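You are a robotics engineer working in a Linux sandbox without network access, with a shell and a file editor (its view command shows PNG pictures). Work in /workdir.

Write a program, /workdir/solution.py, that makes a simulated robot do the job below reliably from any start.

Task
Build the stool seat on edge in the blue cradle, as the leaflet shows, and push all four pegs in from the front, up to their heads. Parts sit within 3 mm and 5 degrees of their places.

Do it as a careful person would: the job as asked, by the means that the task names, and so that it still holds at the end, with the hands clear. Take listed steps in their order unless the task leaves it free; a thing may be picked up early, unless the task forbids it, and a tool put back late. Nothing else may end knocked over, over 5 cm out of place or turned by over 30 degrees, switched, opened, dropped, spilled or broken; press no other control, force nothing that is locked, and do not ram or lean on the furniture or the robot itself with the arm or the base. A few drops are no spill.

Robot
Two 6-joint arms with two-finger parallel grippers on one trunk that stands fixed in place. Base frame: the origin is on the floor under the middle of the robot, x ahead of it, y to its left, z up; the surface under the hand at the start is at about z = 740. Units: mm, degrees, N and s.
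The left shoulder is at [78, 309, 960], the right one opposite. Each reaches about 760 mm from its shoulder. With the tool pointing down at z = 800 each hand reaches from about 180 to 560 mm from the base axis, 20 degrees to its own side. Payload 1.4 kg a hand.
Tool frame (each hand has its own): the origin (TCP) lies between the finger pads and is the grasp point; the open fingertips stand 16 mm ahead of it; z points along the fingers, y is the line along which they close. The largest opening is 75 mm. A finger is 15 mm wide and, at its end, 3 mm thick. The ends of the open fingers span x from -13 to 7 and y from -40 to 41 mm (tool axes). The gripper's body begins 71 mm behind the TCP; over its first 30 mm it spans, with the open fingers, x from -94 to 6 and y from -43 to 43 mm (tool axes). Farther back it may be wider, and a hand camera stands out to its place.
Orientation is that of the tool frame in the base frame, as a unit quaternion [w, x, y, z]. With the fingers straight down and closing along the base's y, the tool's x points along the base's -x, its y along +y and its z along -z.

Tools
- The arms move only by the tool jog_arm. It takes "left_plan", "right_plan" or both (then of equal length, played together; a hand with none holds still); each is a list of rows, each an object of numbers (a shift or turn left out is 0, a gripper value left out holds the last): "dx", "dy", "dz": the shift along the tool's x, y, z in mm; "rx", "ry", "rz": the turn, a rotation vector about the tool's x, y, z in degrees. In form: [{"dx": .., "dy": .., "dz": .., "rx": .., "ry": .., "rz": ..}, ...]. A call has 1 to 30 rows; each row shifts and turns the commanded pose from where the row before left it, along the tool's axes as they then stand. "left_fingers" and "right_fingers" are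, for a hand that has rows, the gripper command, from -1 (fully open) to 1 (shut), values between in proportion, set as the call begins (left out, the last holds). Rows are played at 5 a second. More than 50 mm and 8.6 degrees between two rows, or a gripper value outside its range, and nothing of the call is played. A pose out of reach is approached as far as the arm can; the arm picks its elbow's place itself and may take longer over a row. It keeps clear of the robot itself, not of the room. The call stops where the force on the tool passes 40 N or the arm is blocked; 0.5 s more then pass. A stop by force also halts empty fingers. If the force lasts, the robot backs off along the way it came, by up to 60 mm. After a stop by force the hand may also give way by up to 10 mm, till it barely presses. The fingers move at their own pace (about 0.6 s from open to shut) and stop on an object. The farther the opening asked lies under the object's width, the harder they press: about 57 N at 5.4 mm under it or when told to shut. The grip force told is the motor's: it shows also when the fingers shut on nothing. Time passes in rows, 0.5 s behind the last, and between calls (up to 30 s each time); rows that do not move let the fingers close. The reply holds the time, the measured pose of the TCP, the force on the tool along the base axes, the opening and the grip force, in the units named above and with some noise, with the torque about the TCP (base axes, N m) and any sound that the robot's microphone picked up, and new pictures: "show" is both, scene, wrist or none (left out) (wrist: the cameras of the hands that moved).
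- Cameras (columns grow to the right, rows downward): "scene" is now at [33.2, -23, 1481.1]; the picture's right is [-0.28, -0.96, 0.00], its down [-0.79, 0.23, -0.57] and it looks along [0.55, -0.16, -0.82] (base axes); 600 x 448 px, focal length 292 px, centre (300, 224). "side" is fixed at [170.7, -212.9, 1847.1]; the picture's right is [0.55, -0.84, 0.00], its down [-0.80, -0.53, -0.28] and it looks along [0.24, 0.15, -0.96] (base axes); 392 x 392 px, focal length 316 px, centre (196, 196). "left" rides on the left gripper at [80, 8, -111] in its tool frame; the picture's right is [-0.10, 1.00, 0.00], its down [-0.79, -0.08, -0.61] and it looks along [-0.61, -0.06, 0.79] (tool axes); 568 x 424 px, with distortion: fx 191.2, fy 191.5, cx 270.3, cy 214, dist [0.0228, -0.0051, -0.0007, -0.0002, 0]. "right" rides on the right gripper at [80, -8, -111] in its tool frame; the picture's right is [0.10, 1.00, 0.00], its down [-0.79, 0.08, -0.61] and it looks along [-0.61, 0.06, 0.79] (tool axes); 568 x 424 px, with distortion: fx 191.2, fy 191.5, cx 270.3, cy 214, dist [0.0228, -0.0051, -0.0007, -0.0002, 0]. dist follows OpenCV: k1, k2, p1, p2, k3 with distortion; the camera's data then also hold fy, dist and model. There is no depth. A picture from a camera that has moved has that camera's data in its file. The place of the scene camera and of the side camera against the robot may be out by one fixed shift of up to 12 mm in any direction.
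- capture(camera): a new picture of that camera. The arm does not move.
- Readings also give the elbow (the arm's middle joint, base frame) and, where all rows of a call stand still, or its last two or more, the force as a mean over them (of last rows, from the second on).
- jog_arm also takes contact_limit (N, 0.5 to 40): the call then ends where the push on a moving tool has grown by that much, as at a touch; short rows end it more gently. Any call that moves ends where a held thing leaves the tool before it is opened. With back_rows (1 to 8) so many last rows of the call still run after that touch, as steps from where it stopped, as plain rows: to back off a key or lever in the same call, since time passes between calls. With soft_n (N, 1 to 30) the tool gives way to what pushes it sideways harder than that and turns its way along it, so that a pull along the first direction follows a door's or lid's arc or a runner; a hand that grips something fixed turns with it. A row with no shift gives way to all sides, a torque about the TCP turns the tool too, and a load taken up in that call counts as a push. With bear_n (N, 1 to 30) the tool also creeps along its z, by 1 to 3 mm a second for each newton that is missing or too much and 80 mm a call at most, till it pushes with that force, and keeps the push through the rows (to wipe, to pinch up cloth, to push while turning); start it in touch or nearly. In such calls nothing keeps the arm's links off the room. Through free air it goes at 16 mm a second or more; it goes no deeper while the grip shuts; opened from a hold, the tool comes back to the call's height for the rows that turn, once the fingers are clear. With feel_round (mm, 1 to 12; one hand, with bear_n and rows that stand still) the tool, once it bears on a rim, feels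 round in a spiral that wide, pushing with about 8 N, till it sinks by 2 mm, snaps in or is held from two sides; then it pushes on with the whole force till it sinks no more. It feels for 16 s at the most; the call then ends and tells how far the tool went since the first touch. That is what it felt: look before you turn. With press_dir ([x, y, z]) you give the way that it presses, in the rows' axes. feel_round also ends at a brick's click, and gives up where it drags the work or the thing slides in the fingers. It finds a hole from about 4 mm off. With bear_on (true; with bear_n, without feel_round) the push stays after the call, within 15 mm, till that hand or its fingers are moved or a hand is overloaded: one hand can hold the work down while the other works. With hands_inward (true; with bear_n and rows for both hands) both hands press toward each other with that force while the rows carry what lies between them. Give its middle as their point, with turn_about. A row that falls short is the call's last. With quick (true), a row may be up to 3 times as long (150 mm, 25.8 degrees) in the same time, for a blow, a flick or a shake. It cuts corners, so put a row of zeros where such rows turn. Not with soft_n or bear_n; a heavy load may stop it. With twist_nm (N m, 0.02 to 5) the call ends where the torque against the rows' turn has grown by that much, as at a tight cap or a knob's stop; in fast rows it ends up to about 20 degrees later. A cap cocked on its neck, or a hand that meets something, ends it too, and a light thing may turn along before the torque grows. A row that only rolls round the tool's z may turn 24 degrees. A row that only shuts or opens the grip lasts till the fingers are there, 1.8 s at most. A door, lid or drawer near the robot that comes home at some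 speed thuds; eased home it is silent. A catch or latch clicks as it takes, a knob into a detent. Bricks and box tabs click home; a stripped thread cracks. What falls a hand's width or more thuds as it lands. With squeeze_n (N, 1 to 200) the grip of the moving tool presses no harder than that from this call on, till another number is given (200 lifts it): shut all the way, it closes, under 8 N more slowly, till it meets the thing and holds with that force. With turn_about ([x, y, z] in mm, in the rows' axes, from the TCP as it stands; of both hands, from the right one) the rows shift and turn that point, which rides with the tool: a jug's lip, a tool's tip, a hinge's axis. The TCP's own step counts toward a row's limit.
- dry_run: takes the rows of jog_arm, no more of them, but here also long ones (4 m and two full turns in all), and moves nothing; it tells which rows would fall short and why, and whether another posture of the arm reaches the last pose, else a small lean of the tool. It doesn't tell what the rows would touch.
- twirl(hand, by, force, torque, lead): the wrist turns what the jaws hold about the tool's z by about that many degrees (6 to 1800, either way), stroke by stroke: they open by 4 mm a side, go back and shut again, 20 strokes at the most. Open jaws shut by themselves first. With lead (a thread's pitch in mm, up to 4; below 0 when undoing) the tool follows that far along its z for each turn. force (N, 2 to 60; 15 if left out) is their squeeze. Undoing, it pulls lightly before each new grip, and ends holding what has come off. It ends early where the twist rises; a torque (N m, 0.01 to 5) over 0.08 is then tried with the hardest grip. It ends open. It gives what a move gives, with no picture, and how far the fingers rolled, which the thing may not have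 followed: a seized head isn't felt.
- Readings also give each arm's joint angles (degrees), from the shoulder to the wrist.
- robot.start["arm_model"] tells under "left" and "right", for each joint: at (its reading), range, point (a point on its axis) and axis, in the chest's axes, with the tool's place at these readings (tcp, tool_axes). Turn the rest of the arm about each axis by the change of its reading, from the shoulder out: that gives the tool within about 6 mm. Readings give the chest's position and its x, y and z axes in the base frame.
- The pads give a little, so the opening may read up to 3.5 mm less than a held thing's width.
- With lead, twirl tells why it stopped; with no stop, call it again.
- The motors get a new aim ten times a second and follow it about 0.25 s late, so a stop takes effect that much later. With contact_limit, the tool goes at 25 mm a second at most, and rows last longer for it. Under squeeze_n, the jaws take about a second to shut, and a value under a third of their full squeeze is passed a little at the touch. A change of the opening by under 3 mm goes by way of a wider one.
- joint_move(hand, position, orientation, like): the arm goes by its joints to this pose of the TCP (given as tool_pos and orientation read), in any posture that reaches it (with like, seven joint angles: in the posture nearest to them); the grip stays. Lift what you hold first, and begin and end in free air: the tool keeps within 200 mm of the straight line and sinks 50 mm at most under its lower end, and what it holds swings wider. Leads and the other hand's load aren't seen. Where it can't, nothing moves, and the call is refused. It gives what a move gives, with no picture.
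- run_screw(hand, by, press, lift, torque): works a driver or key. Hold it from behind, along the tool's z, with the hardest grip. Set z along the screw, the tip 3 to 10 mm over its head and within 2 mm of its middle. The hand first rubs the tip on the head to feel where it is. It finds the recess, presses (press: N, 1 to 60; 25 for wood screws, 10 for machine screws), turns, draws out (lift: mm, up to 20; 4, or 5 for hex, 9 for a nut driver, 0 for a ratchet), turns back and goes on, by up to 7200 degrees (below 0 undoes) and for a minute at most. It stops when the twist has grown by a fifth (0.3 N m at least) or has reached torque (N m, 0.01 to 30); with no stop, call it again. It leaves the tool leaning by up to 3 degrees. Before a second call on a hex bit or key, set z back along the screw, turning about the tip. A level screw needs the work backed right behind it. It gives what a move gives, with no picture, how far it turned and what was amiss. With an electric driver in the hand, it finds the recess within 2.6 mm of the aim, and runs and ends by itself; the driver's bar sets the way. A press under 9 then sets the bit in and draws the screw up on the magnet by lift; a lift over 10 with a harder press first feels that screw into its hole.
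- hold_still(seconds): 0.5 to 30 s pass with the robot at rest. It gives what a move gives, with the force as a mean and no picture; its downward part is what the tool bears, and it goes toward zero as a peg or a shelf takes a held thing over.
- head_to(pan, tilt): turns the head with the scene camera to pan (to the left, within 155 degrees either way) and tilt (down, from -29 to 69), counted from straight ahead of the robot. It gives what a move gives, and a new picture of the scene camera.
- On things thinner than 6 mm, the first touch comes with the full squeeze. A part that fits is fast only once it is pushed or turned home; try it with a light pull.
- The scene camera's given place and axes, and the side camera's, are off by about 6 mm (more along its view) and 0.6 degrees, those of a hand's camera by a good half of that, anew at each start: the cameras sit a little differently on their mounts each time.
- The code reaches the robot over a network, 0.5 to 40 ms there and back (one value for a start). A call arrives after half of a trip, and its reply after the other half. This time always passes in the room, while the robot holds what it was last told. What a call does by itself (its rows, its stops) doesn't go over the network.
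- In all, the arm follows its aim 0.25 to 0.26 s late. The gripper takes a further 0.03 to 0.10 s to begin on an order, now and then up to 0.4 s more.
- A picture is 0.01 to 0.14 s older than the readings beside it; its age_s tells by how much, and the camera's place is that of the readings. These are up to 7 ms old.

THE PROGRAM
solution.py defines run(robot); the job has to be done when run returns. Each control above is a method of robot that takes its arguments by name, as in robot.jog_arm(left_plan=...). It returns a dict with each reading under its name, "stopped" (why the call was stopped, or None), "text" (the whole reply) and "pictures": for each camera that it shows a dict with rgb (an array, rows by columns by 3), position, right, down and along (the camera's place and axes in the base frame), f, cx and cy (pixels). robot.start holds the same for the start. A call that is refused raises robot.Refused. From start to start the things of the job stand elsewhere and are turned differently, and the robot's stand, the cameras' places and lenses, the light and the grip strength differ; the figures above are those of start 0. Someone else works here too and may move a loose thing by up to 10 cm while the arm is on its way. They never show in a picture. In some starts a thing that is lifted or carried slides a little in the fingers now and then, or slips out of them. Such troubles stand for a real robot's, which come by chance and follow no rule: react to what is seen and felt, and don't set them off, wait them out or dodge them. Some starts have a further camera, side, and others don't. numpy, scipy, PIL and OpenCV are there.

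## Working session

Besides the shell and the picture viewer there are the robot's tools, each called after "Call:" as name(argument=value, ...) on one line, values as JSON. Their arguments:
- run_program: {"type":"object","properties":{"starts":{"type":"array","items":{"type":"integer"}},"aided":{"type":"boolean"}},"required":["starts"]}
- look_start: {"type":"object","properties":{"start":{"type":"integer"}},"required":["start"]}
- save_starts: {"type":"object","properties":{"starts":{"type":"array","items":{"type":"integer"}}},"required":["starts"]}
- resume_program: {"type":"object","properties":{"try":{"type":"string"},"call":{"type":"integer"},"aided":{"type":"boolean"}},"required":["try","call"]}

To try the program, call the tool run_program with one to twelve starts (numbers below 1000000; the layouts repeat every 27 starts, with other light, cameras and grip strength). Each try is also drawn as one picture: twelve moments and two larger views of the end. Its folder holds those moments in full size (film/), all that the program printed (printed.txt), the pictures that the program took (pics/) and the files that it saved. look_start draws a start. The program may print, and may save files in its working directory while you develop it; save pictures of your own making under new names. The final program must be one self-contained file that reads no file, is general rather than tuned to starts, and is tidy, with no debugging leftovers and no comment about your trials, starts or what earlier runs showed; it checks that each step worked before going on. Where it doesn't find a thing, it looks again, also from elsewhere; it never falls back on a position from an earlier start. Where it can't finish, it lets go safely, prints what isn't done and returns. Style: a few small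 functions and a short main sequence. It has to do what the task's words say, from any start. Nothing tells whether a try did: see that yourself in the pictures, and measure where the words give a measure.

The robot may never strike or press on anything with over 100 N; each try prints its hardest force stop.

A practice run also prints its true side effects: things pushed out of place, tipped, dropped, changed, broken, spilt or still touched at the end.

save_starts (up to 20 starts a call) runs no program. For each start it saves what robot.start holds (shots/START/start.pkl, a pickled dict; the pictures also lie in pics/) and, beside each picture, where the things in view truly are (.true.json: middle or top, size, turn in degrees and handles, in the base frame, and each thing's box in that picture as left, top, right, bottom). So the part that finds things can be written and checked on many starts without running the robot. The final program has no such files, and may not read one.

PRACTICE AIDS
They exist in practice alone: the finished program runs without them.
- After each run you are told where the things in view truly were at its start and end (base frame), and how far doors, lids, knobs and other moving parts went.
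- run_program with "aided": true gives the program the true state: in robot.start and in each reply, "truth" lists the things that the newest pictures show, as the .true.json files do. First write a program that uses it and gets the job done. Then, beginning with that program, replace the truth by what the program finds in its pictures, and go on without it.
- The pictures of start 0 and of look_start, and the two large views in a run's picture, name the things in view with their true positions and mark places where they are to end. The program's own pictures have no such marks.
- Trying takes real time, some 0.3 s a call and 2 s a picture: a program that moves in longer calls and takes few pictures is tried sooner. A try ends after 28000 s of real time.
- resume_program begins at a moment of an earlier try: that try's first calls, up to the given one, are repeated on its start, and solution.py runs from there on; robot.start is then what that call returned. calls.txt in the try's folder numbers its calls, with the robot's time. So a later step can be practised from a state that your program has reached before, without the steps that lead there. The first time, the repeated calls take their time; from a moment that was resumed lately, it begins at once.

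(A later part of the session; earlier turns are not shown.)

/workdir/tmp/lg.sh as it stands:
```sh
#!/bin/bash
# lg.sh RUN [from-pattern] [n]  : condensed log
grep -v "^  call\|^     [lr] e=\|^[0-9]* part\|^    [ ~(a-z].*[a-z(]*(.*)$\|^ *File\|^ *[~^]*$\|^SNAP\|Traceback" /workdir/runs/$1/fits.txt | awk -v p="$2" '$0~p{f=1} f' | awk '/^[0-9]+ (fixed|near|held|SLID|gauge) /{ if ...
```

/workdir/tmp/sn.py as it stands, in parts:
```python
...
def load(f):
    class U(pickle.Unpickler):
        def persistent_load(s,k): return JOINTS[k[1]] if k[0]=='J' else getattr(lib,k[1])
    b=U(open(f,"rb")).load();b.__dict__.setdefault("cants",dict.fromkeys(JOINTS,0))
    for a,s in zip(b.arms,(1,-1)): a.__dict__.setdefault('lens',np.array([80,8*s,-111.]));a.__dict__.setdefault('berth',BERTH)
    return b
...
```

```bash
cd /workdir; bash tmp/lg.sh 062_start129 "## bottom" 30 330; echo; bash tmp/lg.sh 062_start141 "## top rail" 60 300
```

```text
 |## bottom rail None |pick 1.4 right [ 517.8 -253.73 763.69] [ -0. -20. 4.2 -98.86 98.86 44.01]11 f0.80/55 |sight True 0.58 [ 516.2 -253.21 765.86] [1.01 0.29 0.75 0.81 0.3 0.05]
12 f0.75/48 |sight True 0.58 [ 515.19 -253.94 766.59] [0.81 0.22 0.34 0.27 0.11 0.04]
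13 f0.69/43 |sight True 0.28 [ 515.81 -253.36 766.88] [0.79 0.42 0.19 0.13 0.1 0.2 ] |miss [ 1.3 -1.1 0.1 0. 0.3 0.1]
14 f0.76/53 S0.34/138 |picked [-1.1 -0. 0. -0. -0.1 -0. ] |effort 0 False
15 f0.69/164 f0.68/166 S0.38/132 | r [-4.1 -4.9 40.4 -0.8 1.2 -0. ] [41.6 5.2] sway [ 0.1 -0.1 -0.1 0. ] | togo = observe(bench, joint, arm, eyes)[0] |<run_path>.Setback: the part is not to be seen in the hand |## bottom rail None |effort 0 False
16 f0.67/142 f0.68/142 S0.34/102 | r [-0.3 1.1 46.5 -0.1 0.5 -0.3] [46.7 1. ] sway [-0. -0.3 0. -0. ] | togo = observe(bench, joint, arm, eyes)[0] |<run_path>.Setback: the part is not to be seen in the hand |## bottom rail None |effort 0 False
17 f0.68/142 f0.68/143 S0.34/92 | r [-0.6 2.1 46.5 -0.1 0.5 -0. ] [46.6 2.1] sway [-0. -0.2 0. -0. ] | togo = observe(bench, joint, arm, eyes)[0] |<run_path>.Setback: the part is not to be seen in the hand |## bottom rail None |effort 0 False
18 f0.69/142 f0.68/143 S0.38/135 | r [ 0.3 0.2 46.3 -0.1 0.4 -0. ] [46.4 0.2] sway [-0. -0.2 0. -0. ] | togo = observe(bench, joint, arm, eyes)[0] |<run_path>.Setback: the part is not to be seen in the hand |## bottom rail None |effort 0 False
19 f0.67/148 f0.67/148 S0.34/153 | r [-0.5 -1.7 43.3 -0.3 0.5 -0.2] [43.7 1.8] sway [-0. -0. 0. -0.] | togo = observe(bench, joint, arm, eyes)[0] |<run_path>.Setback: the part is not to be seen in the hand |## bottom rail None |effort 0 False
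20 f0.71/146 f0.71/146 S0.37/141 | r [-2. -1.7 44.8 -0.2 0.7 -0.1] [45.1 2.4] sway [ 0. 0. -0. -0.] | togo = observe(bench, joint, arm, eyes)[0] |<run_path>.Setback: the part is not to be seen in the hand |lay 23 [-148.16 21.46 24. 0. 0. 6.08]
21 f0.77/330 h0.44/70


 |## top rail None |pick 3.6 right [ 518.84 -323.15 765.3 ] [ -0. -20. 5. -116.4 116.4 20.53]70 f0.57/890 |sight True 0.81 [ 517.67 -318.8 764.59] [0.86 0.22 1.17 0.31 0.27 0.07]
71 f0.58/766 |sight True 0.7 [ 517.55 -320.28 764.77] [0.73 0.21 0.74 0.49 0.14 0.04]
72 f0.59/580 |sight True 0.5 [ 517.91 -320.1 765.25] [0.7 0.19 0.5 0.18 0.07 0.05] |miss [-4.8 -3.7 0.2 0.3 -0.4 0.5]
73 f0.58/602 |sight True 0.56 [ 517.2 -320.4 764.94] [0.71 0.19 0.47 0.21 0.08 0.04] |miss [-0.2 -1.4 -0. -0.1 0.2 0. ]
74 f0.57/749 h0.81/250 |picked [-0.4 -0.2 -0. -0.2 -0. 0. ] |effort inf 3.5
75 f0.39/582 f0.51/621 h0.81/252
76 f0.73/505 |sight True 0.22 [414.99 69. 956.59] [3.21 1.7 1.29 0.63 0.68 1.55]
77 f0.76/574 |sight False 0.01 [414.99 69. 956.59] [3.21 1.7 1.29 0.63 0.68 1.55] |miss [ 1.1 1.6 -2.5 -0.3 0. 0.3]
78 f0.77/584 |sight False 0.0 [414.99 69. 956.59] [3.21 1.7 1.29 0.63 0.68 1.55] |miss [-0.2 0.3 1.8 -0.1 -0. -0.2]
79 f0.70/595 h0.56/70 |taken [ 2.7 -0.1 -1.3 -1.4 -2.6 0.3] |effort 2.3 False
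80 f0.65/452 n0.68/465 h0.65/261 | r [-6.9 8. 34.2 2.2 0. -0.1] [37.5 8.6] sway [0.7 0. 0.1 0.5]
81 f0.65/465 n0.71/471 h0.58/216 | r [ 0.8 -0.9 30.6 0.4 -0.1 -0.1] [31.2 1. ] sway [ 0.6 -0.1 0.1 0.5]
82 f0.63/471 n0.68/480 h0.53/174 | r [ 0.4 -5.6 29.5 -0.7 -1.7 -0.3] [30.6 5.8] sway [ 0.8 -0.1 0.1 0.6] | push 30.6 1 aside 5.8 [0. 0. 0.] slat[-13 85 144]0 rail[-14 -12 269]0
83 f0.66/475 n0.69/483 h0.64/231 | r [ 3. 9.5 34.5 -0.2 -0.5 0.1] [34.7 9.5] sway [ 0.2 -0.1 0.1 0.3]
84 f0.66/480 n0.70/488 h0.73/242 | r [ -0.1 -23. 33.7 0.1 0.7 -0.4] [33.8 22.9] sway [ 0. -0.1 0.2 0.3]
85 f0.63/483 n0.68/491 h0.67/262 | r [ 0. 7.8 36.6 0.2 0.5 -0.3] [36.9 7.8] sway [-0.2 0. 0.2 0.4]
86 f0.62/481 n0.65/485 h0.69/252 | r [ 0.7 10.4 36. -0.1 0.2 0. ] [36.1 10.4] sway [-0.1 -0.1 0.2 0.1]
87 f0.62/486 n0.67/490 h0.67/233 | r [ 1.5 -1.4 36.6 0.2 -0.4 0.2] [36.9 1.9] sway [-0.2 -0.1 0.2 0.2]
88 f0.65/488 n0.69/496 h0.57/182 | r [-0.6 -3.5 30.1 -0.6 -2. 0.1] [31.1 3.7] sway [0.4 0. 0.1 0.6] | push 31.1 1 aside 3.7 [0. 0. 0.] slat[-13 85 144]0 rail[-16 -13 269]1
89 f0.64/492 n0.67/494 h0.69/278 | r [-0.2 7. 36.1 -0.4 0.8 -0.1] [36.8 6.8] sway [-0.1 -0.1 0.1 0.3]
90 f0.64/493 n0.68/498 h0.65/245 | r [-0.5 -9.4 36.3 0.5 -0.4 -0.3] [37. 9.2] sway [-0.1 -0.1 0.1 0.4]
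91 f0.63/495 n0.67/499 h0.68/264 | r [-0.1 8.5 35.3 -0.5 0.2 0.5] [36. 8.4] sway [-0.6 -0.1 0.2 0.1]
92 f0.64/496 n0.68/501 h0.66/247 | r [ 0.7 -2.8 37.3 0.4 -0.3 0. ] [37.8 2.7] sway [-0.1 -0.1 0.1 0.4]
93 f0.65/498 n0.70/506 h0.55/173 | r [ 1.4 7.2 30.4 -1. -2.5 0.2] [31.9 7. ] sway [-0.2 0. 0.2 0.4] | push 31.9 1 aside 7.0 [1.6 0. 0. ] slat[-14 85 144]0 rail[-14 -14 270]1
94 f0.64/500 n0.71/509 h0.68/273 | r [ 0.1 -7.6 34.5 0.1 1.1 -0.1] [34.6 7.5] sway [-0.5 -0. 0.3 0.3]
95 f0.66/500 n0.69/507 h0.64/237 | r [ 1. 6.9 34.6 0. -0.6 -0.1] [34.6 6.9] sway [-0.4 0.1 0.2 0.2]
96 f0.64/501 n0.68/508 h0.66/250 | r [ 0. -10.2 34.5 0.1 0.1 -0.3] [34.7 10.2] sway [-0.5 0. 0.3 0.1]
97 f0.63/502 n0.68/508 h0.68/264 | r [ 0.3 5.6 34.9 -0.1 0.2 0.6] [35. 5.5] sway [-0.7 0. 0.3 0.1]
98 f0.61/505 n0.67/509 h0.69/263 | r [-0.9 5.5 35.9 -0.2 -0.1 0.1] [36.2 5.4] sway [-0.3 0.2 0.1 0.3] |<run_path>.Setback: the part cannot be lined up |## top rail None |effort 2.1 False
99 f0.69/442 n0.71/441 h0.71/342 | r [-3. 0.2 47.7 1. 0.9 0.1] [49.3 3.4] sway [ 0.5 -0.1 0.1 0.4]
100 f0.71/444 n0.73/444 h0.70/310 | r [ 2.5 2.4 32.5 0. 0. 1.1] [32.6 4.2] sway [ 0.1 -0.1 0.1 0.3]
101 f0.71/446 n0.71/446 h0.72/343 | r [ 0.4 1.9 35.1 0.3 0.2 0.1] [35.6 1.9] sway [ 0.2 -0. -0. 0.2]
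102 f0.68/446 n0.71/444 h0.72/281 | r [ 1.8 2.8 28.7 -0.4 -1.1 0.6] [29.3 3. ] sway [ 0.4 -0.1 0. 0.4] | push 29.3 1 aside 3.0 [0. 0. 0.] slat[-13 85 144]0 rail[-11 -14 268]1
103 f0.67/447 n0.71/447 h0.68/321 | r [ 1.2 2.7 34.8 0.4 0.4 -0.5] [35.4 2.8] sway [-0.1 0.1 0. 0.2]
104 f0.63/448 n0.67/448 h0.67/351 | r [ 0. -0. 36.2 0. 0.2 0.4] [36.3 0.6] sway [-0.4 0.1 0. 0. ]
105 f0.63/448 n0.67/447 h0.66/298 | r [-1.3 -1.6 28.2 -1.1 -1.4 1.5] [29.9 3.2] sway [0.6 0.2 0.1 0.5] | push 29.9 1 aside 3.2 [0. 0. 0.] slat[-13 85 144]1 rail[-12 -19 269]0
106 f0.62/447 n0.69/449 h0.70/346 | r [ 2.7 3. 36.2 0.4 0.4 -0.8] [36.8 3.7] sway [-0.8 -0.1 0.1 -0.1]
107 f0.64/451 n0.68/450 h0.65/315 | r [ 2.2 2.2 35.1 0.4 -0.3 -0.4] [35.7 2.8] sway [-0.1 0. 0.3 0. ]
108 f0.61/451 n0.67/450 h0.69/354 | r [-2.3 -2.6 38.5 -0.3 0. 0.3] [39. 2.8] sway [-0. 0. 0.4 0.1]
109 f0.59/450 n0.65/449 h0.70/247 | r [ 3.4 2.6 28.7 -0.3 -1. -0. ] [29.2 3.8] sway [0.7 0.3 0.2 0.1] | push 29.2 1 aside 3.8 [1.6 0. 0. ] slat[-14 85 144]0 rail[ -9 -17 268]0
110 f0.48/450 n0.62/429 h0.64/242 | r [ 4.2 8.1 29.4 -0.3 -2.9 -0.1] [29.9 8. ] sway [ 5.2 -0.7 0.1 1.7] | push 29.9 2 aside 8.0 [1.6 0. 0. ] slat[-12 85 144]1 rail[ -4 -19 268]0
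111 f0.66/454 n0.69/454 h0.70/336 | r [ 3.1 -18.5 30.8 0.2 1.2 0.4] [31.1 18.5] sway [-0.1 -0. 0.2 0.1]
112 f0.65/453 n0.68/452 h0.70/324 | r [ 0.1 3.7 34.8 0.6 0.1 -0.1] [35.7 3.8] sway [0.1 0. 0.3 0.1]
113 f0.64/453 n0.69/453 h0.68/317 | r [ 1.1 0.2 34.6 -0.1 -0.1 -0.1] [34.7 1.2] sway [-0.1 0.1 0.3 0. ]
114 f0.58/453 n0.66/454 h0.69/286 | r [-2.1 2.4 28.9 -0.8 -1.4 0.7] [30.1 2.7] sway [1. 0.1 0.4 0.5] | push 30.1 1 aside 2.7 [-1.6 0. 0. ] slat[-13 85 144]0 rail[-13 -14 269]1
115 f0.58/439 n0.63/434 h0.74/279 | r [ 1.4 2.1 28.6 -0.4 -1.2 0.2] [29.1 2. ] sway [ 1.2 -0. 0.3 0.5] | push 29.1 2 aside 2.0 [-1.6 0. 0. ] slat[-13 85 144]0 rail[-10 -16 269]1
116 f0.62/456 n0.70/455 h0.67/319 | r [ 0.3 -0.8 32.4 -0.2 1. 0.1] [32.7 0.8] sway [-0.1 0.3 0.3 0. ]
117 f0.63/455 n0.64/455 h0.73/273 | r [ 2.1 1.3 29. -0.3 -1. -0.3] [29.4 2.8] sway [-0.2 -0. 0. -0.1] | push 29.4 1 aside 2.8 [0. 1.6 0. ] slat[-14 85 144]0 rail[-11 -15 268]0
118 f0.62/454 n0.67/455 h0.74/262 | r [ 2.4 1. 28.9 -0.3 -1.4 0.2] [29.4 3.1] sway [-0.2 0.3 0.1 0.1] | push 29.4 2 aside 3.1 [0. 1.6 0. ] slat[-14 85 144]0 rail[-11 -16 269]0
119 f0.60/455 n0.68/456 h0.64/315 | r [ 0.3 2.2 33.6 -0.3 0.3 0.5] [34.1 2.1] sway [-0.4 0.3 0.1 -0. ]
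120 f0.59/456 n0.69/457 h0.68/329 | r [-0.4 -1.2 34.5 0.3 0.2 -0.2] [34.9 1.2] sway [-0.3 0.4 0. -0. ]
121 f0.65/456 n0.68/458 h0.69/296 | r [-1.2 -2.4 28. -0.6 -1. 0.6] [29. 2.6] sway [0. 0.3 0.1 0.2] | push 29.0 1 aside 2.6 [ 0. -1.6 0. ] slat[-14 85 144]0 rail[-13 -20 268]0
122 f0.47/430 n0.60/437 h0.71/281 | r [-4. 5.8 28.3 -0.4 -2.8 -1.1] [28.9 5.7] sway [ 5.2 -0.6 -0.1 1.6] | push 28.9 2 aside 5.7 [ 0. -1.6 0. ] slat[-12 84 144]1 rail[-11 -22 268]0 |<run_path>.Setback: the part did not go in |## top rail None |effort 2.2 False
123 f0.64/460 n0.66/451 h0.55/125 | r [-1.4 0.2 49.5 0.5 -1. 0.3] [50.3 1.5] sway [0.8 0.1 0.1 0.4]
124 f0.63/459 n0.65/443 h0.55/154 | r [-2.8 -0.1 35.8 0.1 -0.5 -0.1] [35.9 2.8] sway [0.8 0.3 0.1 0.4]
125 f0.61/452 n0.62/444 h0.57/152 | r [ 0.7 2.3 35. 0.1 0.2 -0.5] [35.2 2.3] sway [0.9 0.1 0.1 0.4]
126 f0.59/452 n0.65/444 h0.62/146 | r [-1.1 4.8 29.5 -0.6 -1.8 0.4] [30.5 4.6] sway [ 1.9 0. -0. 0.8] | push 30.5 1 aside 4.6 [0. 0. 0.] slat[-13 85 144]1 rail[-13 -23 269]2
127 f0.61/447 n0.63/445 h0.55/147 | r [ 2.8 3.6 35.4 0.2 1. -0.4] [35.7 3.7] sway [0.7 0. 0.2 0.3]
128 f0.61/446 n0.62/446 h0.56/150 | r [-1.1 1.2 34.3 0.1 0.2 0.1] [34.4 1.3] sway [ 0.9 0.1 -0.1 0.4]
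129 f0.60/447 n0.65/446 h0.58/151 | r [-4.2 -0.9 29. -0.6 -1.6 0.8] [29.8 5. ] sway [ 1.4 0. -0. 0.5] | push 29.8 1 aside 5.0 [0. 0. 0.] slat[-13 85 144]0
```

```bash
cd /workdir; cat tmp/mont.py; python3 - <<'E'
import cv2,numpy as np
def m(r,ns,out,w=700):
    ims=[cv2.imread(f'runs/{r}/ov/{n:03d}.jpg') for n in ns]
    ims=[cv2.resize(i,(w,int(w*i.shape[0]/i.shape[1])),interpolation=cv2.INTER_AREA) for i in ims]
    cv2.imwrite(out,np.vstack([np.hstack(ims[i:i+2]) for i in range(0,len(ims),2)]))
m('062_start129',[12,13,14,16],'tmp/m.png',800)
E
```

```text
import sys,cv2,numpy as np
def mont(files,out,cols,scale=1,labels=None):
    ims=[cv2.imread(f) if isinstance(f,str) else f for f in files]
    ims=[cv2.resize(i,None,fx=scale,fy=scale,interpolation=cv2.INTER_CUBIC if scale>1 else cv2.INTER_AREA) for i in ims]
    h=max(i.shape[0] for i in ims);w=max(i.shape[1] for i in ims)
    rows=(len(ims)+cols-1)//cols
    M=np.zeros((rows*h,cols*w,3),np.uint8)
    for k,i in enumerate(ims):
        M[k//cols*h:k//cols*h+i.shape[0],k%cols*w:k%cols*w+i.shape[1]]=i
        if labels: cv2.putText(M,str(labels[k]),(k%cols*w+4,k//cols*h+16),0,0.55,(0,255,0),2)
    cv2.imwrite(out,M)
if __name__=='__main__':
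    mont(sys.argv[4:],sys.argv[1],int(sys.argv[2]),float(sys.argv[3]),[f.split('/')[-1] for f in sys.argv[4:]])
```

View /workdir/tmp/m.png

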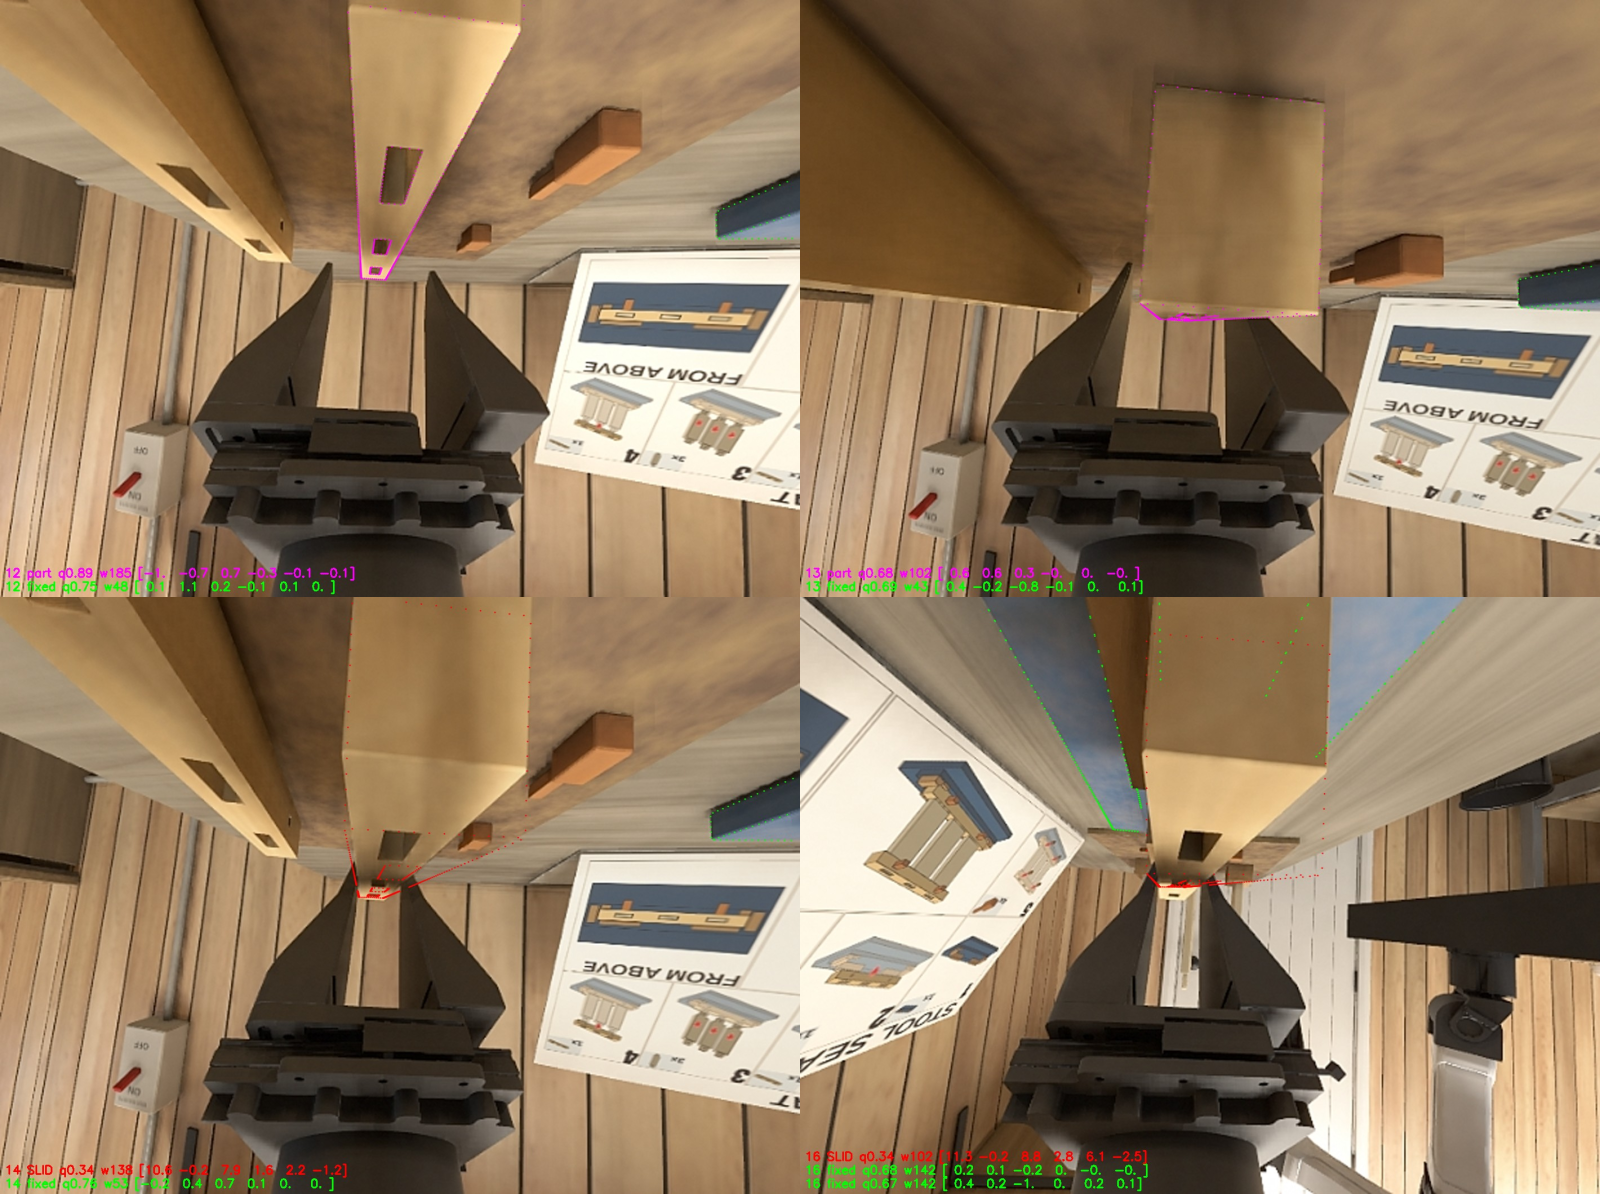

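```bash
cd /workdir; cat > tmp/jl.py <<'E'
import pickle,numpy as np,sys
np.set_printoptions(suppress=True,precision=1,linewidth=200)
f=open(f'runs/{sys.argv[1]}/joints.pkl','rb');L=[]
while True:
    try:L.append(pickle.load(f))
    except EOFError:break
for i,x in enumerate(L):
    if int(sys.argv[2])<=i<int(sys.argv[3]): print(i,x['arm'][0],'L'*x['load'],'F'*x['free'],x['q'],'e',x['e'],'lead',x['lead'],x['side'].astype(int),'run',x['run'],x['T'][:3,3].round(),np.array(x['f']))
E
python3 tmp/jl.py 062_start141 68 105; bash tmp/lg.sh 062_start141 "^129 fixed" 40 300
```

```text
68 l  F [ 16.    3.3 109.4  45.   49.1 -83. ] e [-0.2  0.3 -0.4  0.3 -0.1 -0.6] lead [ 0.7  0.9  1.2 -1.3  1.   1.3] [ 1  1  1 -1  1  1] run [ 4.4  2.4  5.9 11.5  1.4  5.5] [420. 122. 975.] [0.8 2.  3.7]
69 l  F [ 16.4   3.2 109.8  44.1  49.3 -81.8] e [ 0.2  0.1  0.1 -0.6  0.   0.5] lead [ 0.4  0.9  0.9 -0.8  1.   0.5] [ 1  1  1 -1  1  1] run [2.2 0.9 2.1 4.8 0.8 2.7] [419. 119. 974.] [1.1 1.2 3.8]
70 r   [ 46.1  12.2  99.4  28.3  83.6 -35.2] e [-0.3 -0.2  0.1 -0.7  0.5  0.5] lead [-0.2 -1.6  0.8  1.9 -0.5 -0.5] [-1 -1  1  1  0  0] run [0.8 8.4 2.  6.4 0.5 0.6] [398.  13. 991.] [5.5 5.7 1.3]
71 r  F [-37.9   4.2  96.   77.5  90.  -30. ] e [ 0.1  0.2  0.  -0.5 -0.  -0. ] lead [-0.6  0.7  0.8  1.6  1.1 -0.7] [-1  1  1  1  1 -1] run [84.1  5.   4.8 49.7 10.9  6.5] [ 271. -486. 1014.] [0.9 1.9 0.9]
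72 l L F [ 19.8  40.   51.3  65.2  37.4 -58.4] e [-0.2 -0.2  1.5  0.6  0.7 -0.5] lead [-0.3  1.5 -0.6 -1.7 -1.7 -0.3] [-1  1  1 -1 -1 -1] run [ 7.6 36.7  0.6 14.3 19.1  7.1] [ 518.   24. 1025.] [-10.2   1.   -2.7]
73 r  F [ 59.3  13.9 128.4 -41.  156.6  15.3] e [-0.3  0.  -0.  -0.  -0.5 -0.2] lead [-0.3  1.1  0.9 -1.3 -0.6 -0.5] [-1  1  1 -1 -1 -1] run [  6.2   8.9  32.3 118.6   6.9   7.4] [ 419.  -22. 1002.] [-1.7  0.1  3.5]
74 l L F [ 20.1  41.5  51.1  61.5  36.  -56.4] e [ 0.1  0.3  0.2 -0.8  0.3  0.5] lead [-0.5 -2.2  0.2 -0.7 -1.6 -1. ] [-1 -1  1 -1 -1 -1] run [0.8 1.9 7.5 5.6 1.7 0.8] [ 527.   14. 1021.] [15.5 -4.4  4.3]
75 l L  [ 20.   39.1  56.5  56.3  35.3 -56. ] e [ 0.  -0.8  0.5 -1.4 -0.3  0.2] lead [-0.5 -1.2 -0.2  0.4 -1.2 -1. ] [-1 -1  1 -1 -1 -1] run [ 0.8  2.6 11.1  8.5  0.8  0.8] [ 527.   14. 1019.] [13.3 -3.2  4.1]
76 l L F [ 19.5  40.7  52.1  60.9  35.4 -56.3] e [ 0.1 -0.1  0.8 -1.2  0.1  0.1] lead [-0.5 -1.9 -0.6  0.1 -1.6 -0.9] [-1 -1  1 -1 -1 -1] run [0.8 1.8 7.4 5.6 0.8 0.8] [ 528.   18. 1023.] [14.3 -3.7  5.1]
77 l L F [ 20.7  41.8  50.2  61.3  35.7 -54.7] e [ 0.   0.7 -0.9  0.6 -0.2 -0.1] lead [-0.6 -2.6  0.9 -1.1 -1.4 -0.8] [-1 -1  1 -1 -1 -1] run [0.8 1.8 7.4 5.6 0.8 0.8] [ 525.    8. 1024.] [13.5 -4.   4. ]
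78 l L F [ 18.1  39.7  52.9  63.   34.8 -58.4] e [-0.   0.3 -0.6  0.4 -0.1 -0.1] lead [-0.5 -2.6  0.9 -1.3 -1.4 -0.7] [-1 -1  1 -1 -1 -1] run [2.6 2.4 6.9 5.3 0.8 3.5] [ 525.   31. 1026.] [14.1 -3.7  4.7]
79 l L F [ 19.1  39.3  54.1  60.2  35.3 -56.3] e [ 0.1  0.3 -0.6  0.3 -0.   0.1] lead [-0.6 -2.8  1.2 -1.3 -1.4 -0.9] [-1 -1  1 -1 -1 -1] run [0.8 1.4 6.6 5.2 0.8 0.8] [ 525.   22. 1026.] [15.  -4.6  3.5]
80 l L F [ 20.4  39.9  52.8  59.3  36.2 -54.7] e [-0.   0.5 -1.1  0.7  0.2 -0.2] lead [-0.5 -3.1  2.  -1.9 -1.6 -0.7] [-1 -1  1 -1 -1 -1] run [0.8 1.4 6.7 5.2 0.8 0.8] [ 526.   12. 1027.] [14.4 -4.6  4.1]
81 l L  [ 20.2  37.8  58.7  54.5  35.5 -55. ] e [ 0.  -1.   0.6 -1.1 -0.2  0. ] lead [-0.6 -1.9  0.9 -0.5 -1.3 -0.8] [-1 -1  1 -1 -1 -1] run [ 0.8  2.1 10.1  8.   0.8  0.8] [ 524.   13. 1019.] [14.  -3.8  4.7]
82 l L F [ 19.7  40.6  52.1  61.   35.  -55.8] e [ 0.  -0.3  0.5 -0.5 -0.1  0.1] lead [-0.6 -2.6  0.9 -1.1 -1.3 -0.9] [-1 -1  1 -1 -1 -1] run [0.8 1.8 7.3 5.5 0.8 0.8] [ 525.   16. 1026.] [15.2 -3.7  4.9]
83 l L F [ 20.9  40.3  52.3  59.3  36.4 -54.4] e [ 0.2 -0.1 -0.  -0.2  0.4  0.3] lead [-0.8 -2.7  1.2 -1.2 -1.8 -1.1] [-1 -1  1 -1 -1 -1] run [0.8 1.6 6.9 5.3 0.8 0.8] [ 525.    7. 1026.] [12.8 -4.1  3.3]
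84 l L F [ 19.7  39.2  54.7  58.9  35.3 -55.4] e [-0.  -0.4  0.9 -0.6 -0.2 -0. ] lead [-0.6 -2.3  0.3 -0.6 -1.4 -1. ] [-1 -1  1 -1 -1 -1] run [0.8 1.5 6.7 5.2 0.8 0.8] [ 524.   17. 1025.] [13.6 -4.   3.6]
85 l L F [ 20.8  40.8  51.2  60.1  36.3 -54.7] e [ 0.   0.3 -0.8  0.4  0.3  0.2] lead [-0.7 -2.8  1.5 -1.4 -1.8 -1.2] [-1 -1  1 -1 -1 -1] run [0.8 1.6 7.  5.4 0.8 0.8] [ 526.    8. 1027.] [14.5 -3.6  3.1]
86 l L  [ 20.2  38.2  58.2  54.4  35.3 -55.1] e [-0.1 -1.5  1.5 -1.7 -0.4 -0. ] lead [-0.6 -1.1 -0.4  0.5 -1.2 -1.1] [-1 -1  1 -1 -1 -1] run [ 0.8  2.3 10.5  8.2  0.8  0.8] [ 526.   12. 1019.] [ 1.6 -1.1 -0.5]
87 l L F [ 21.   42.2  49.4  61.2  35.7 -54.3] e [-0.   0.2 -0.3  0.2 -0.  -0.2] lead [-0.6 -2.9  1.4 -1.4 -1.6 -0.9] [-1 -1  1 -1 -1 -1] run [0.8 2.  7.7 5.7 0.8 0.8] [ 525.    5. 1024.] [15.2 -4.9  4.6]
88 l L F [ 20.3  39.9  53.6  58.8  35.8 -55.2] e [ 0.  -0.5  1.3 -1.3  0.1  0.2] lead [-0.6 -1.9 -0.2 -0.  -1.4 -1. ] [-1 -1  1 -1 -1 -1] run [0.8 1.9 6.9 5.3 0.8 0.8] [ 526.   12. 1024.] [13.8 -3.3  3.5]
89 l L F [ 21.1  40.6  52.4  58.6  36.1 -53.9] e [ 0.   0.   0.2 -0.2  0.1 -0.1] lead [-0.6 -2.1  0.3 -0.5 -1.4 -0.8] [-1 -1  1 -1 -1 -1] run [0.8 1.6 7.  5.4 0.8 0.8] [ 525.    5. 1025.] [14.4 -4.1  3.8]
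90 l L F [ 20.1  39.9  53.3  59.7  35.7 -55.1] e [ 0.1  0.5 -0.8  0.6  0.1 -0.1] lead [-0.7 -2.6  1.2 -1.3 -1.5 -0.8] [-1 -1  1 -1 -1 -1] run [0.8 1.4 6.6 5.2 0.8 0.8] [ 524.   14. 1025.] [14.6 -3.3  3.8]
91 l L F [ 20.6  40.5  52.1  60.   35.8 -55.2] e [-0.1 -0.2  0.7 -0.4 -0.1 -0. ] lead [-0.5 -2.1  0.1 -0.6 -1.3 -0.8] [-1 -1  1 -1 -1 -1] run [0.8 1.7 7.1 5.4 0.8 0.8] [ 525.   10. 1026.] [13.1 -4.   4.3]
92 l L  [ 20.4  44.8  36.7  70.9  35.7 -55.3] e [-0.1 -0.   0.4 -0.6 -0.  -0.1] lead [-0.5  1.8 -1.9  1.8 -1.4 -0.7] [-1  1 -1  1 -1 -1] run [ 0.   4.4 15.9 11.6  0.   0. ] [ 527.   10. 1060.] [-12.8   2.2  -7.6]
93 r  F [-38.1   4.3  96.   77.8  89.9 -30. ] e [-0.1  0.3 -0.  -0.2 -0.1  0. ] lead [-0.4  0.6 -1.2  1.6 -0.8 -0.7] [-1  1 -1  1 -1 -1] run [ 96.8   4.2  34.8 119.7  65.8  45. ] [ 276. -489. 1008.] [-3.6  6.1 -3.7]
94 l L F [ 20.3  40.3  49.4  62.9  36.5 -54.5] e [-0.1 -0.3  0.4 -0.3  0.4  0.4] lead [-0.5 -2.   0.1 -0.5  0.8  0.5] [-1 -1  1 -1  1  1] run [ 0.1  4.3 12.3  7.7  0.4  0.3] [ 524.   14. 1038.] [13.4 -3.   4. ]
95 r  F [ 58.2  17.4 133.9 -60.2 136.1 -19.5] e [-0.1  0.1  0.  -0.1  0.1  0. ] lead [-0.5  0.9  0.8 -1.3 -1.1 -0.7] [-1  1  1 -1 -1 -1] run [  3.1  36.7  37.9 138.2   3.6   7.8] [428.   0. 990.] [-2.7  0.4  4.3]
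96 l L F [ 19.9  39.5  54.5  57.5  36.4 -54.4] e [-0.   0.5 -0.7  0.3  0.7  0.2] lead [-0.5 -2.6  1.3 -1.3  0.6  0.7] [-1 -1  1 -1  1  1] run [0.8 1.3 6.3 5.6 0.8 0.8] [ 529.   15. 1023.] [13.  -3.7  3.7]
97 l L F [ 20.2  40.6  51.9  60.   36.1 -55.3] e [-0.  -0.1  0.3 -0.3  0.1  0.4] lead [-0.5 -2.3  0.7 -0.9  0.8  0.3] [-1 -1  1 -1  1  1] run [0.8 1.6 7.  5.4 0.8 0.8] [ 527.   13. 1026.] [12.7 -2.5  3.2]
98 l L  [ 20.3  39.2  56.4  55.4  36.  -54.9] e [-0.1 -0.1 -1.1  0.2  0.   0.1] lead [-0.5 -2.3  1.9 -1.3  0.8  0.5] [-1 -1  1 -1  1  1] run [ 0.8  2.1 10.1  8.   0.8  0.8] [ 529.   11. 1018.] [14.2 -2.9  4.4]
99 l L F [ 20.6  42.   49.5  61.2  36.  -55.4] e [ 0.   0.6 -1.   0.6  0.1 -0.1] lead [-0.6 -3.   1.8 -1.7  0.8  0.7] [-1 -1  1 -1  1  1] run [0.8 1.8 7.3 5.5 0.8 0.8] [ 528.    8. 1026.] [14.9 -3.1  4.4]
100 l L F [ 21.   40.1  53.   57.9  36.4 -53.7] e [ 0.1 -0.2  0.3 -0.2  0.2  0.2] lead [-0.6 -2.5  1.  -1.2  0.6  0.4] [-1 -1  1 -1  1  1] run [0.8 1.7 6.8 5.3 0.8 1.6] [ 526.    5. 1026.] [13.4 -2.8  5. ]
101 l L  [ 20.8  38.7  57.5  53.9  36.1 -54.3] e [-0.2 -0.7  0.1 -0.6 -0.1  0.1] lead [-0.4 -1.9  1.  -0.7  0.9  0.4] [-1 -1  1 -1  1  1] run [ 0.8  2.1 10.1  8.   0.8  0.8] [ 527.    6. 1019.] [12.2 -3.5  4.9]
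102 l L F [ 20.6  44.6  44.3  65.2  35.9 -57.2] e [ 0.   0.2 -0.3  0.1  0.1  0.2] lead [-0.6 -2.8  1.4 -1.4  0.6  0.4] [-1 -1  1 -1  1  1] run [0.8 2.7 9.1 6.4 0.8 0.8] [ 530.    7. 1027.] [14.  -3.7  5. ]
103 l L F [ 20.8  41.6  50.1  60.5  36.3 -55.2] e [-0.3  0.1 -0.2  0.2  0.1 -0. ] lead [-0.3 -2.6  1.2 -1.4  0.9  0.7] [-1 -1  1 -1  1  1] run [0.8 3.1 7.3 5.5 0.8 2. ] [ 529.    7. 1026.] [15.  -3.5  4.9]
104 l L F [ 21.   40.   52.5  58.5  36.1 -54.1] e [-0.1 -0.5  0.4 -0.1 -0.  -0.2] lead [-0.4 -2.1  0.8 -1.2  1.   0.8] [-1 -1  1 -1  1  1] run [0.8 1.6 7.  5.4 0.8 0.8] [ 525.    6. 1029.] [13.1 -2.8  3.9]
129 f0.60/447 n0.65/446 h0.58/151 | r [-4.2 -0.9 29. -0.6 -1.6 0.8] [29.8 5. ] sway [ 1.4 0. -0. 0.5] | push 29.8 1 aside 5.0 [0. 0. 0.] slat[-13 85 144]0
130 f0.62/447 n0.64/447 h0.56/152 | r [ 0.9 1.8 33.7 0. 0.8 0.2] [33.7 1.8] sway [ 0.3 -0.1 0.2 0.2]
131 f0.58/442 n0.63/441 h0.59/145 | r [-0.7 2. 28.5 -0.4 -1.2 -0.2] [29. 1.9] sway [ 1.3 -0.2 0. 0.5] | push 29.0 1 aside 1.9 [1.6 0. 0. ] slat[-13 85 144]0 rail[-11 -32 268]2
132 f0.47/432 n0.61/443 h0.58/140 | r [ 0.6 4.4 28.3 -0.4 -1.4 0.7] [28.9 4.3] sway [ 4.5 -0.8 0.4 1.5] | push 28.9 2 aside 4.3 [1.6 0. 0. ] slat[-12 85 144]1 rail[ -6 -33 268]3
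133 f0.55/449 n0.66/449 h0.57/145 | r [ 5.7 -4.5 31.8 0.2 1.3 -0.8] [32. 6.6] sway [ 0.9 -0.4 0.2 0.3]
134 f0.57/449 n0.63/450 h0.56/145 | r [-0.6 4.4 33.5 0.1 1.1 0.5] [33.6 4.5] sway [ 0.5 -0.2 0.3 0.2]
135 f0.52/450 n0.62/450 h0.53/146 | r [-1. 1.1 35.3 -0. 0.1 0.4] [35.3 1.7] sway [ 0.8 -0.4 0.2 0.3]
136 f0.54/444 n0.63/462 h0.55/145 | r [-1.8 1.2 28.6 -0.4 -1.2 0. ] [29.3 1.5] sway [ 1.2 -0.3 0.1 0.4] | push 29.3 1 aside 1.5 [-1.6 0. 0. ] slat[-13 85 144]0
137 f0.46/428 n0.63/445 h0.55/140 | r [ 1.4 -4.3 28.8 -0.3 -2.1 -0.4] [29.2 4.4] sway [ 3.2 -0.7 0.5 1.1] | push 29.2 2 aside 4.4 [-1.6 0. 0. ] slat[-12 85 144]1
138 f0.55/451 n0.65/468 h0.57/144 | r [ 2. 3.1 35.1 0.2 1.6 0.3] [35.4 3.2] sway [ 0.8 -0.3 0.4 0.3]
139 f0.53/451 n0.65/469 h0.55/138 | r [-0.8 1.5 35.6 -0. -0.3 0.4] [35.7 1.5] sway [ 1. -0.4 0.3 0.4]
140 f0.45/449 n0.64/463 h0.56/141 | r [-1. 2.4 28.1 -0.4 -1.3 -0.1] [28.7 2.3] sway [ 1.6 -0.7 0.3 0.6] | push 28.7 1 aside 2.3 [0. 1.6 0. ] slat[-13 85 144]0
141 f0.44/430 n0.65/447 S0.71/113 | r [12.3 10.8 0.7 -0.1 0.2 -0.3] [ 0.8 12.7] sway [ 1.9 -0.8 0.4 0.7] | push 0.8 0 aside 12.7 [0. 1.6 0. ] slat[-13 85 144]0
142 f0.55/373 n0.70/390 g0.47/156 | gauge right -0.7 sd 0.16 [-0.1 0.1 -0.7 -0. 0. 1.1] slat[-14 85 144]0 |## top rail 4
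143 f0.61/263 n0.69/254
144 f0.71/689 n0.82/462 g0.38/128 | gauge left -3.1 sd 0.21 [ 0.2 0. -3.2 0.1 0.2 0.1] slat[-14 85 144]0
145 f0.71/729 n0.82/460 g0.38/128 | gauge left -3.1 sd 0.22 [ 0.1 0. -3.2 0.1 0.1 -0. ] slat[-14 85 144]0
146 f0.84/314 n0.84/313 g0.43/111 | gauge left -1.9 sd 0.29 [ 0. 0.2 -2.8 -0.6 0.1 0.9] slat[-14 85 144]0
147 f0.89/201 n0.89/220 g0.36/105 | gauge left -2.3 sd 0.21 [ 0.2 0. -2.7 0.2 0.3 -0.2] slat[-14 85 144]0
148 f0.68/256 n0.72/251 g0.31/468 | gauge right -0.3 sd 0.13 [ 0.1 -0.3 -0.4 0.1 0.4 -0.1] slat[-14 85 144]0 |cradle [np.float64(0.77), np.float64(0.35), np.float64(0.28), np.float64(0.77), np.float64(0.77)]
149 f0.56/262
150 f0.67/815
151 f0.74/544
152 f0.63/586 |<run_path>.Setback: the part is not to be seen in its joint |## top rail None |cradle [np.float64(0.77), np.float64(0.34), np.float64(0.33), np.float64(0.77), np.float64(0.77)]
153 f0.73/940
154 f0.66/930
155 f0.68/1043
156 f0.65/552
157 f0.76/667
158 f0.67/67 |<run_path>.Setback: no such part is within reach |## top rail None |cradle [np.float64(0.77), np.float64(0.5), np.float64(0.35), np.float64(0.77), np.float64(0.77)]
159 f0.67/691
160 f0.67/910
161 f0.70/755
162 f0.67/478 |<run_path>.Setback: no such part is within reach |## top rail None |cradle [np.float64(0.77), np.float64(0.36), np.float64(0.3), np.float64(0.77), np.float64(0.77)]
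163 f0.68/669
164 f0.76/159
165 f0.70/916
166 f0.62/807 |<run_path>.Setback: no such part is within reach
```

```bash
cd /workdir; cat > tmp/ovm.py <<'E'
import cv2,numpy as np,sys
r=sys.argv[1];w=int(sys.argv[2]);ns=list(map(int,sys.argv[3:]))
ims=[cv2.imread(f'runs/{r}/ov/{n:03d}.jpg') for n in ns]
ims=[cv2.resize(i,(w,int(w*424/568)),interpolation=cv2.INTER_AREA) for i in ims]
c=2 if len(ims)<5 else 3
while len(ims)%c: ims.append(ims[0]*0)
cv2.imwrite('tmp/m.png',np.vstack([np.hstack(ims[i:i+c]) for i in range(0,len(ims),c)]))
E
python3 tmp/ovm.py 062_start141 660 75 76 77 79 80 84
```

```text
(no output)
```

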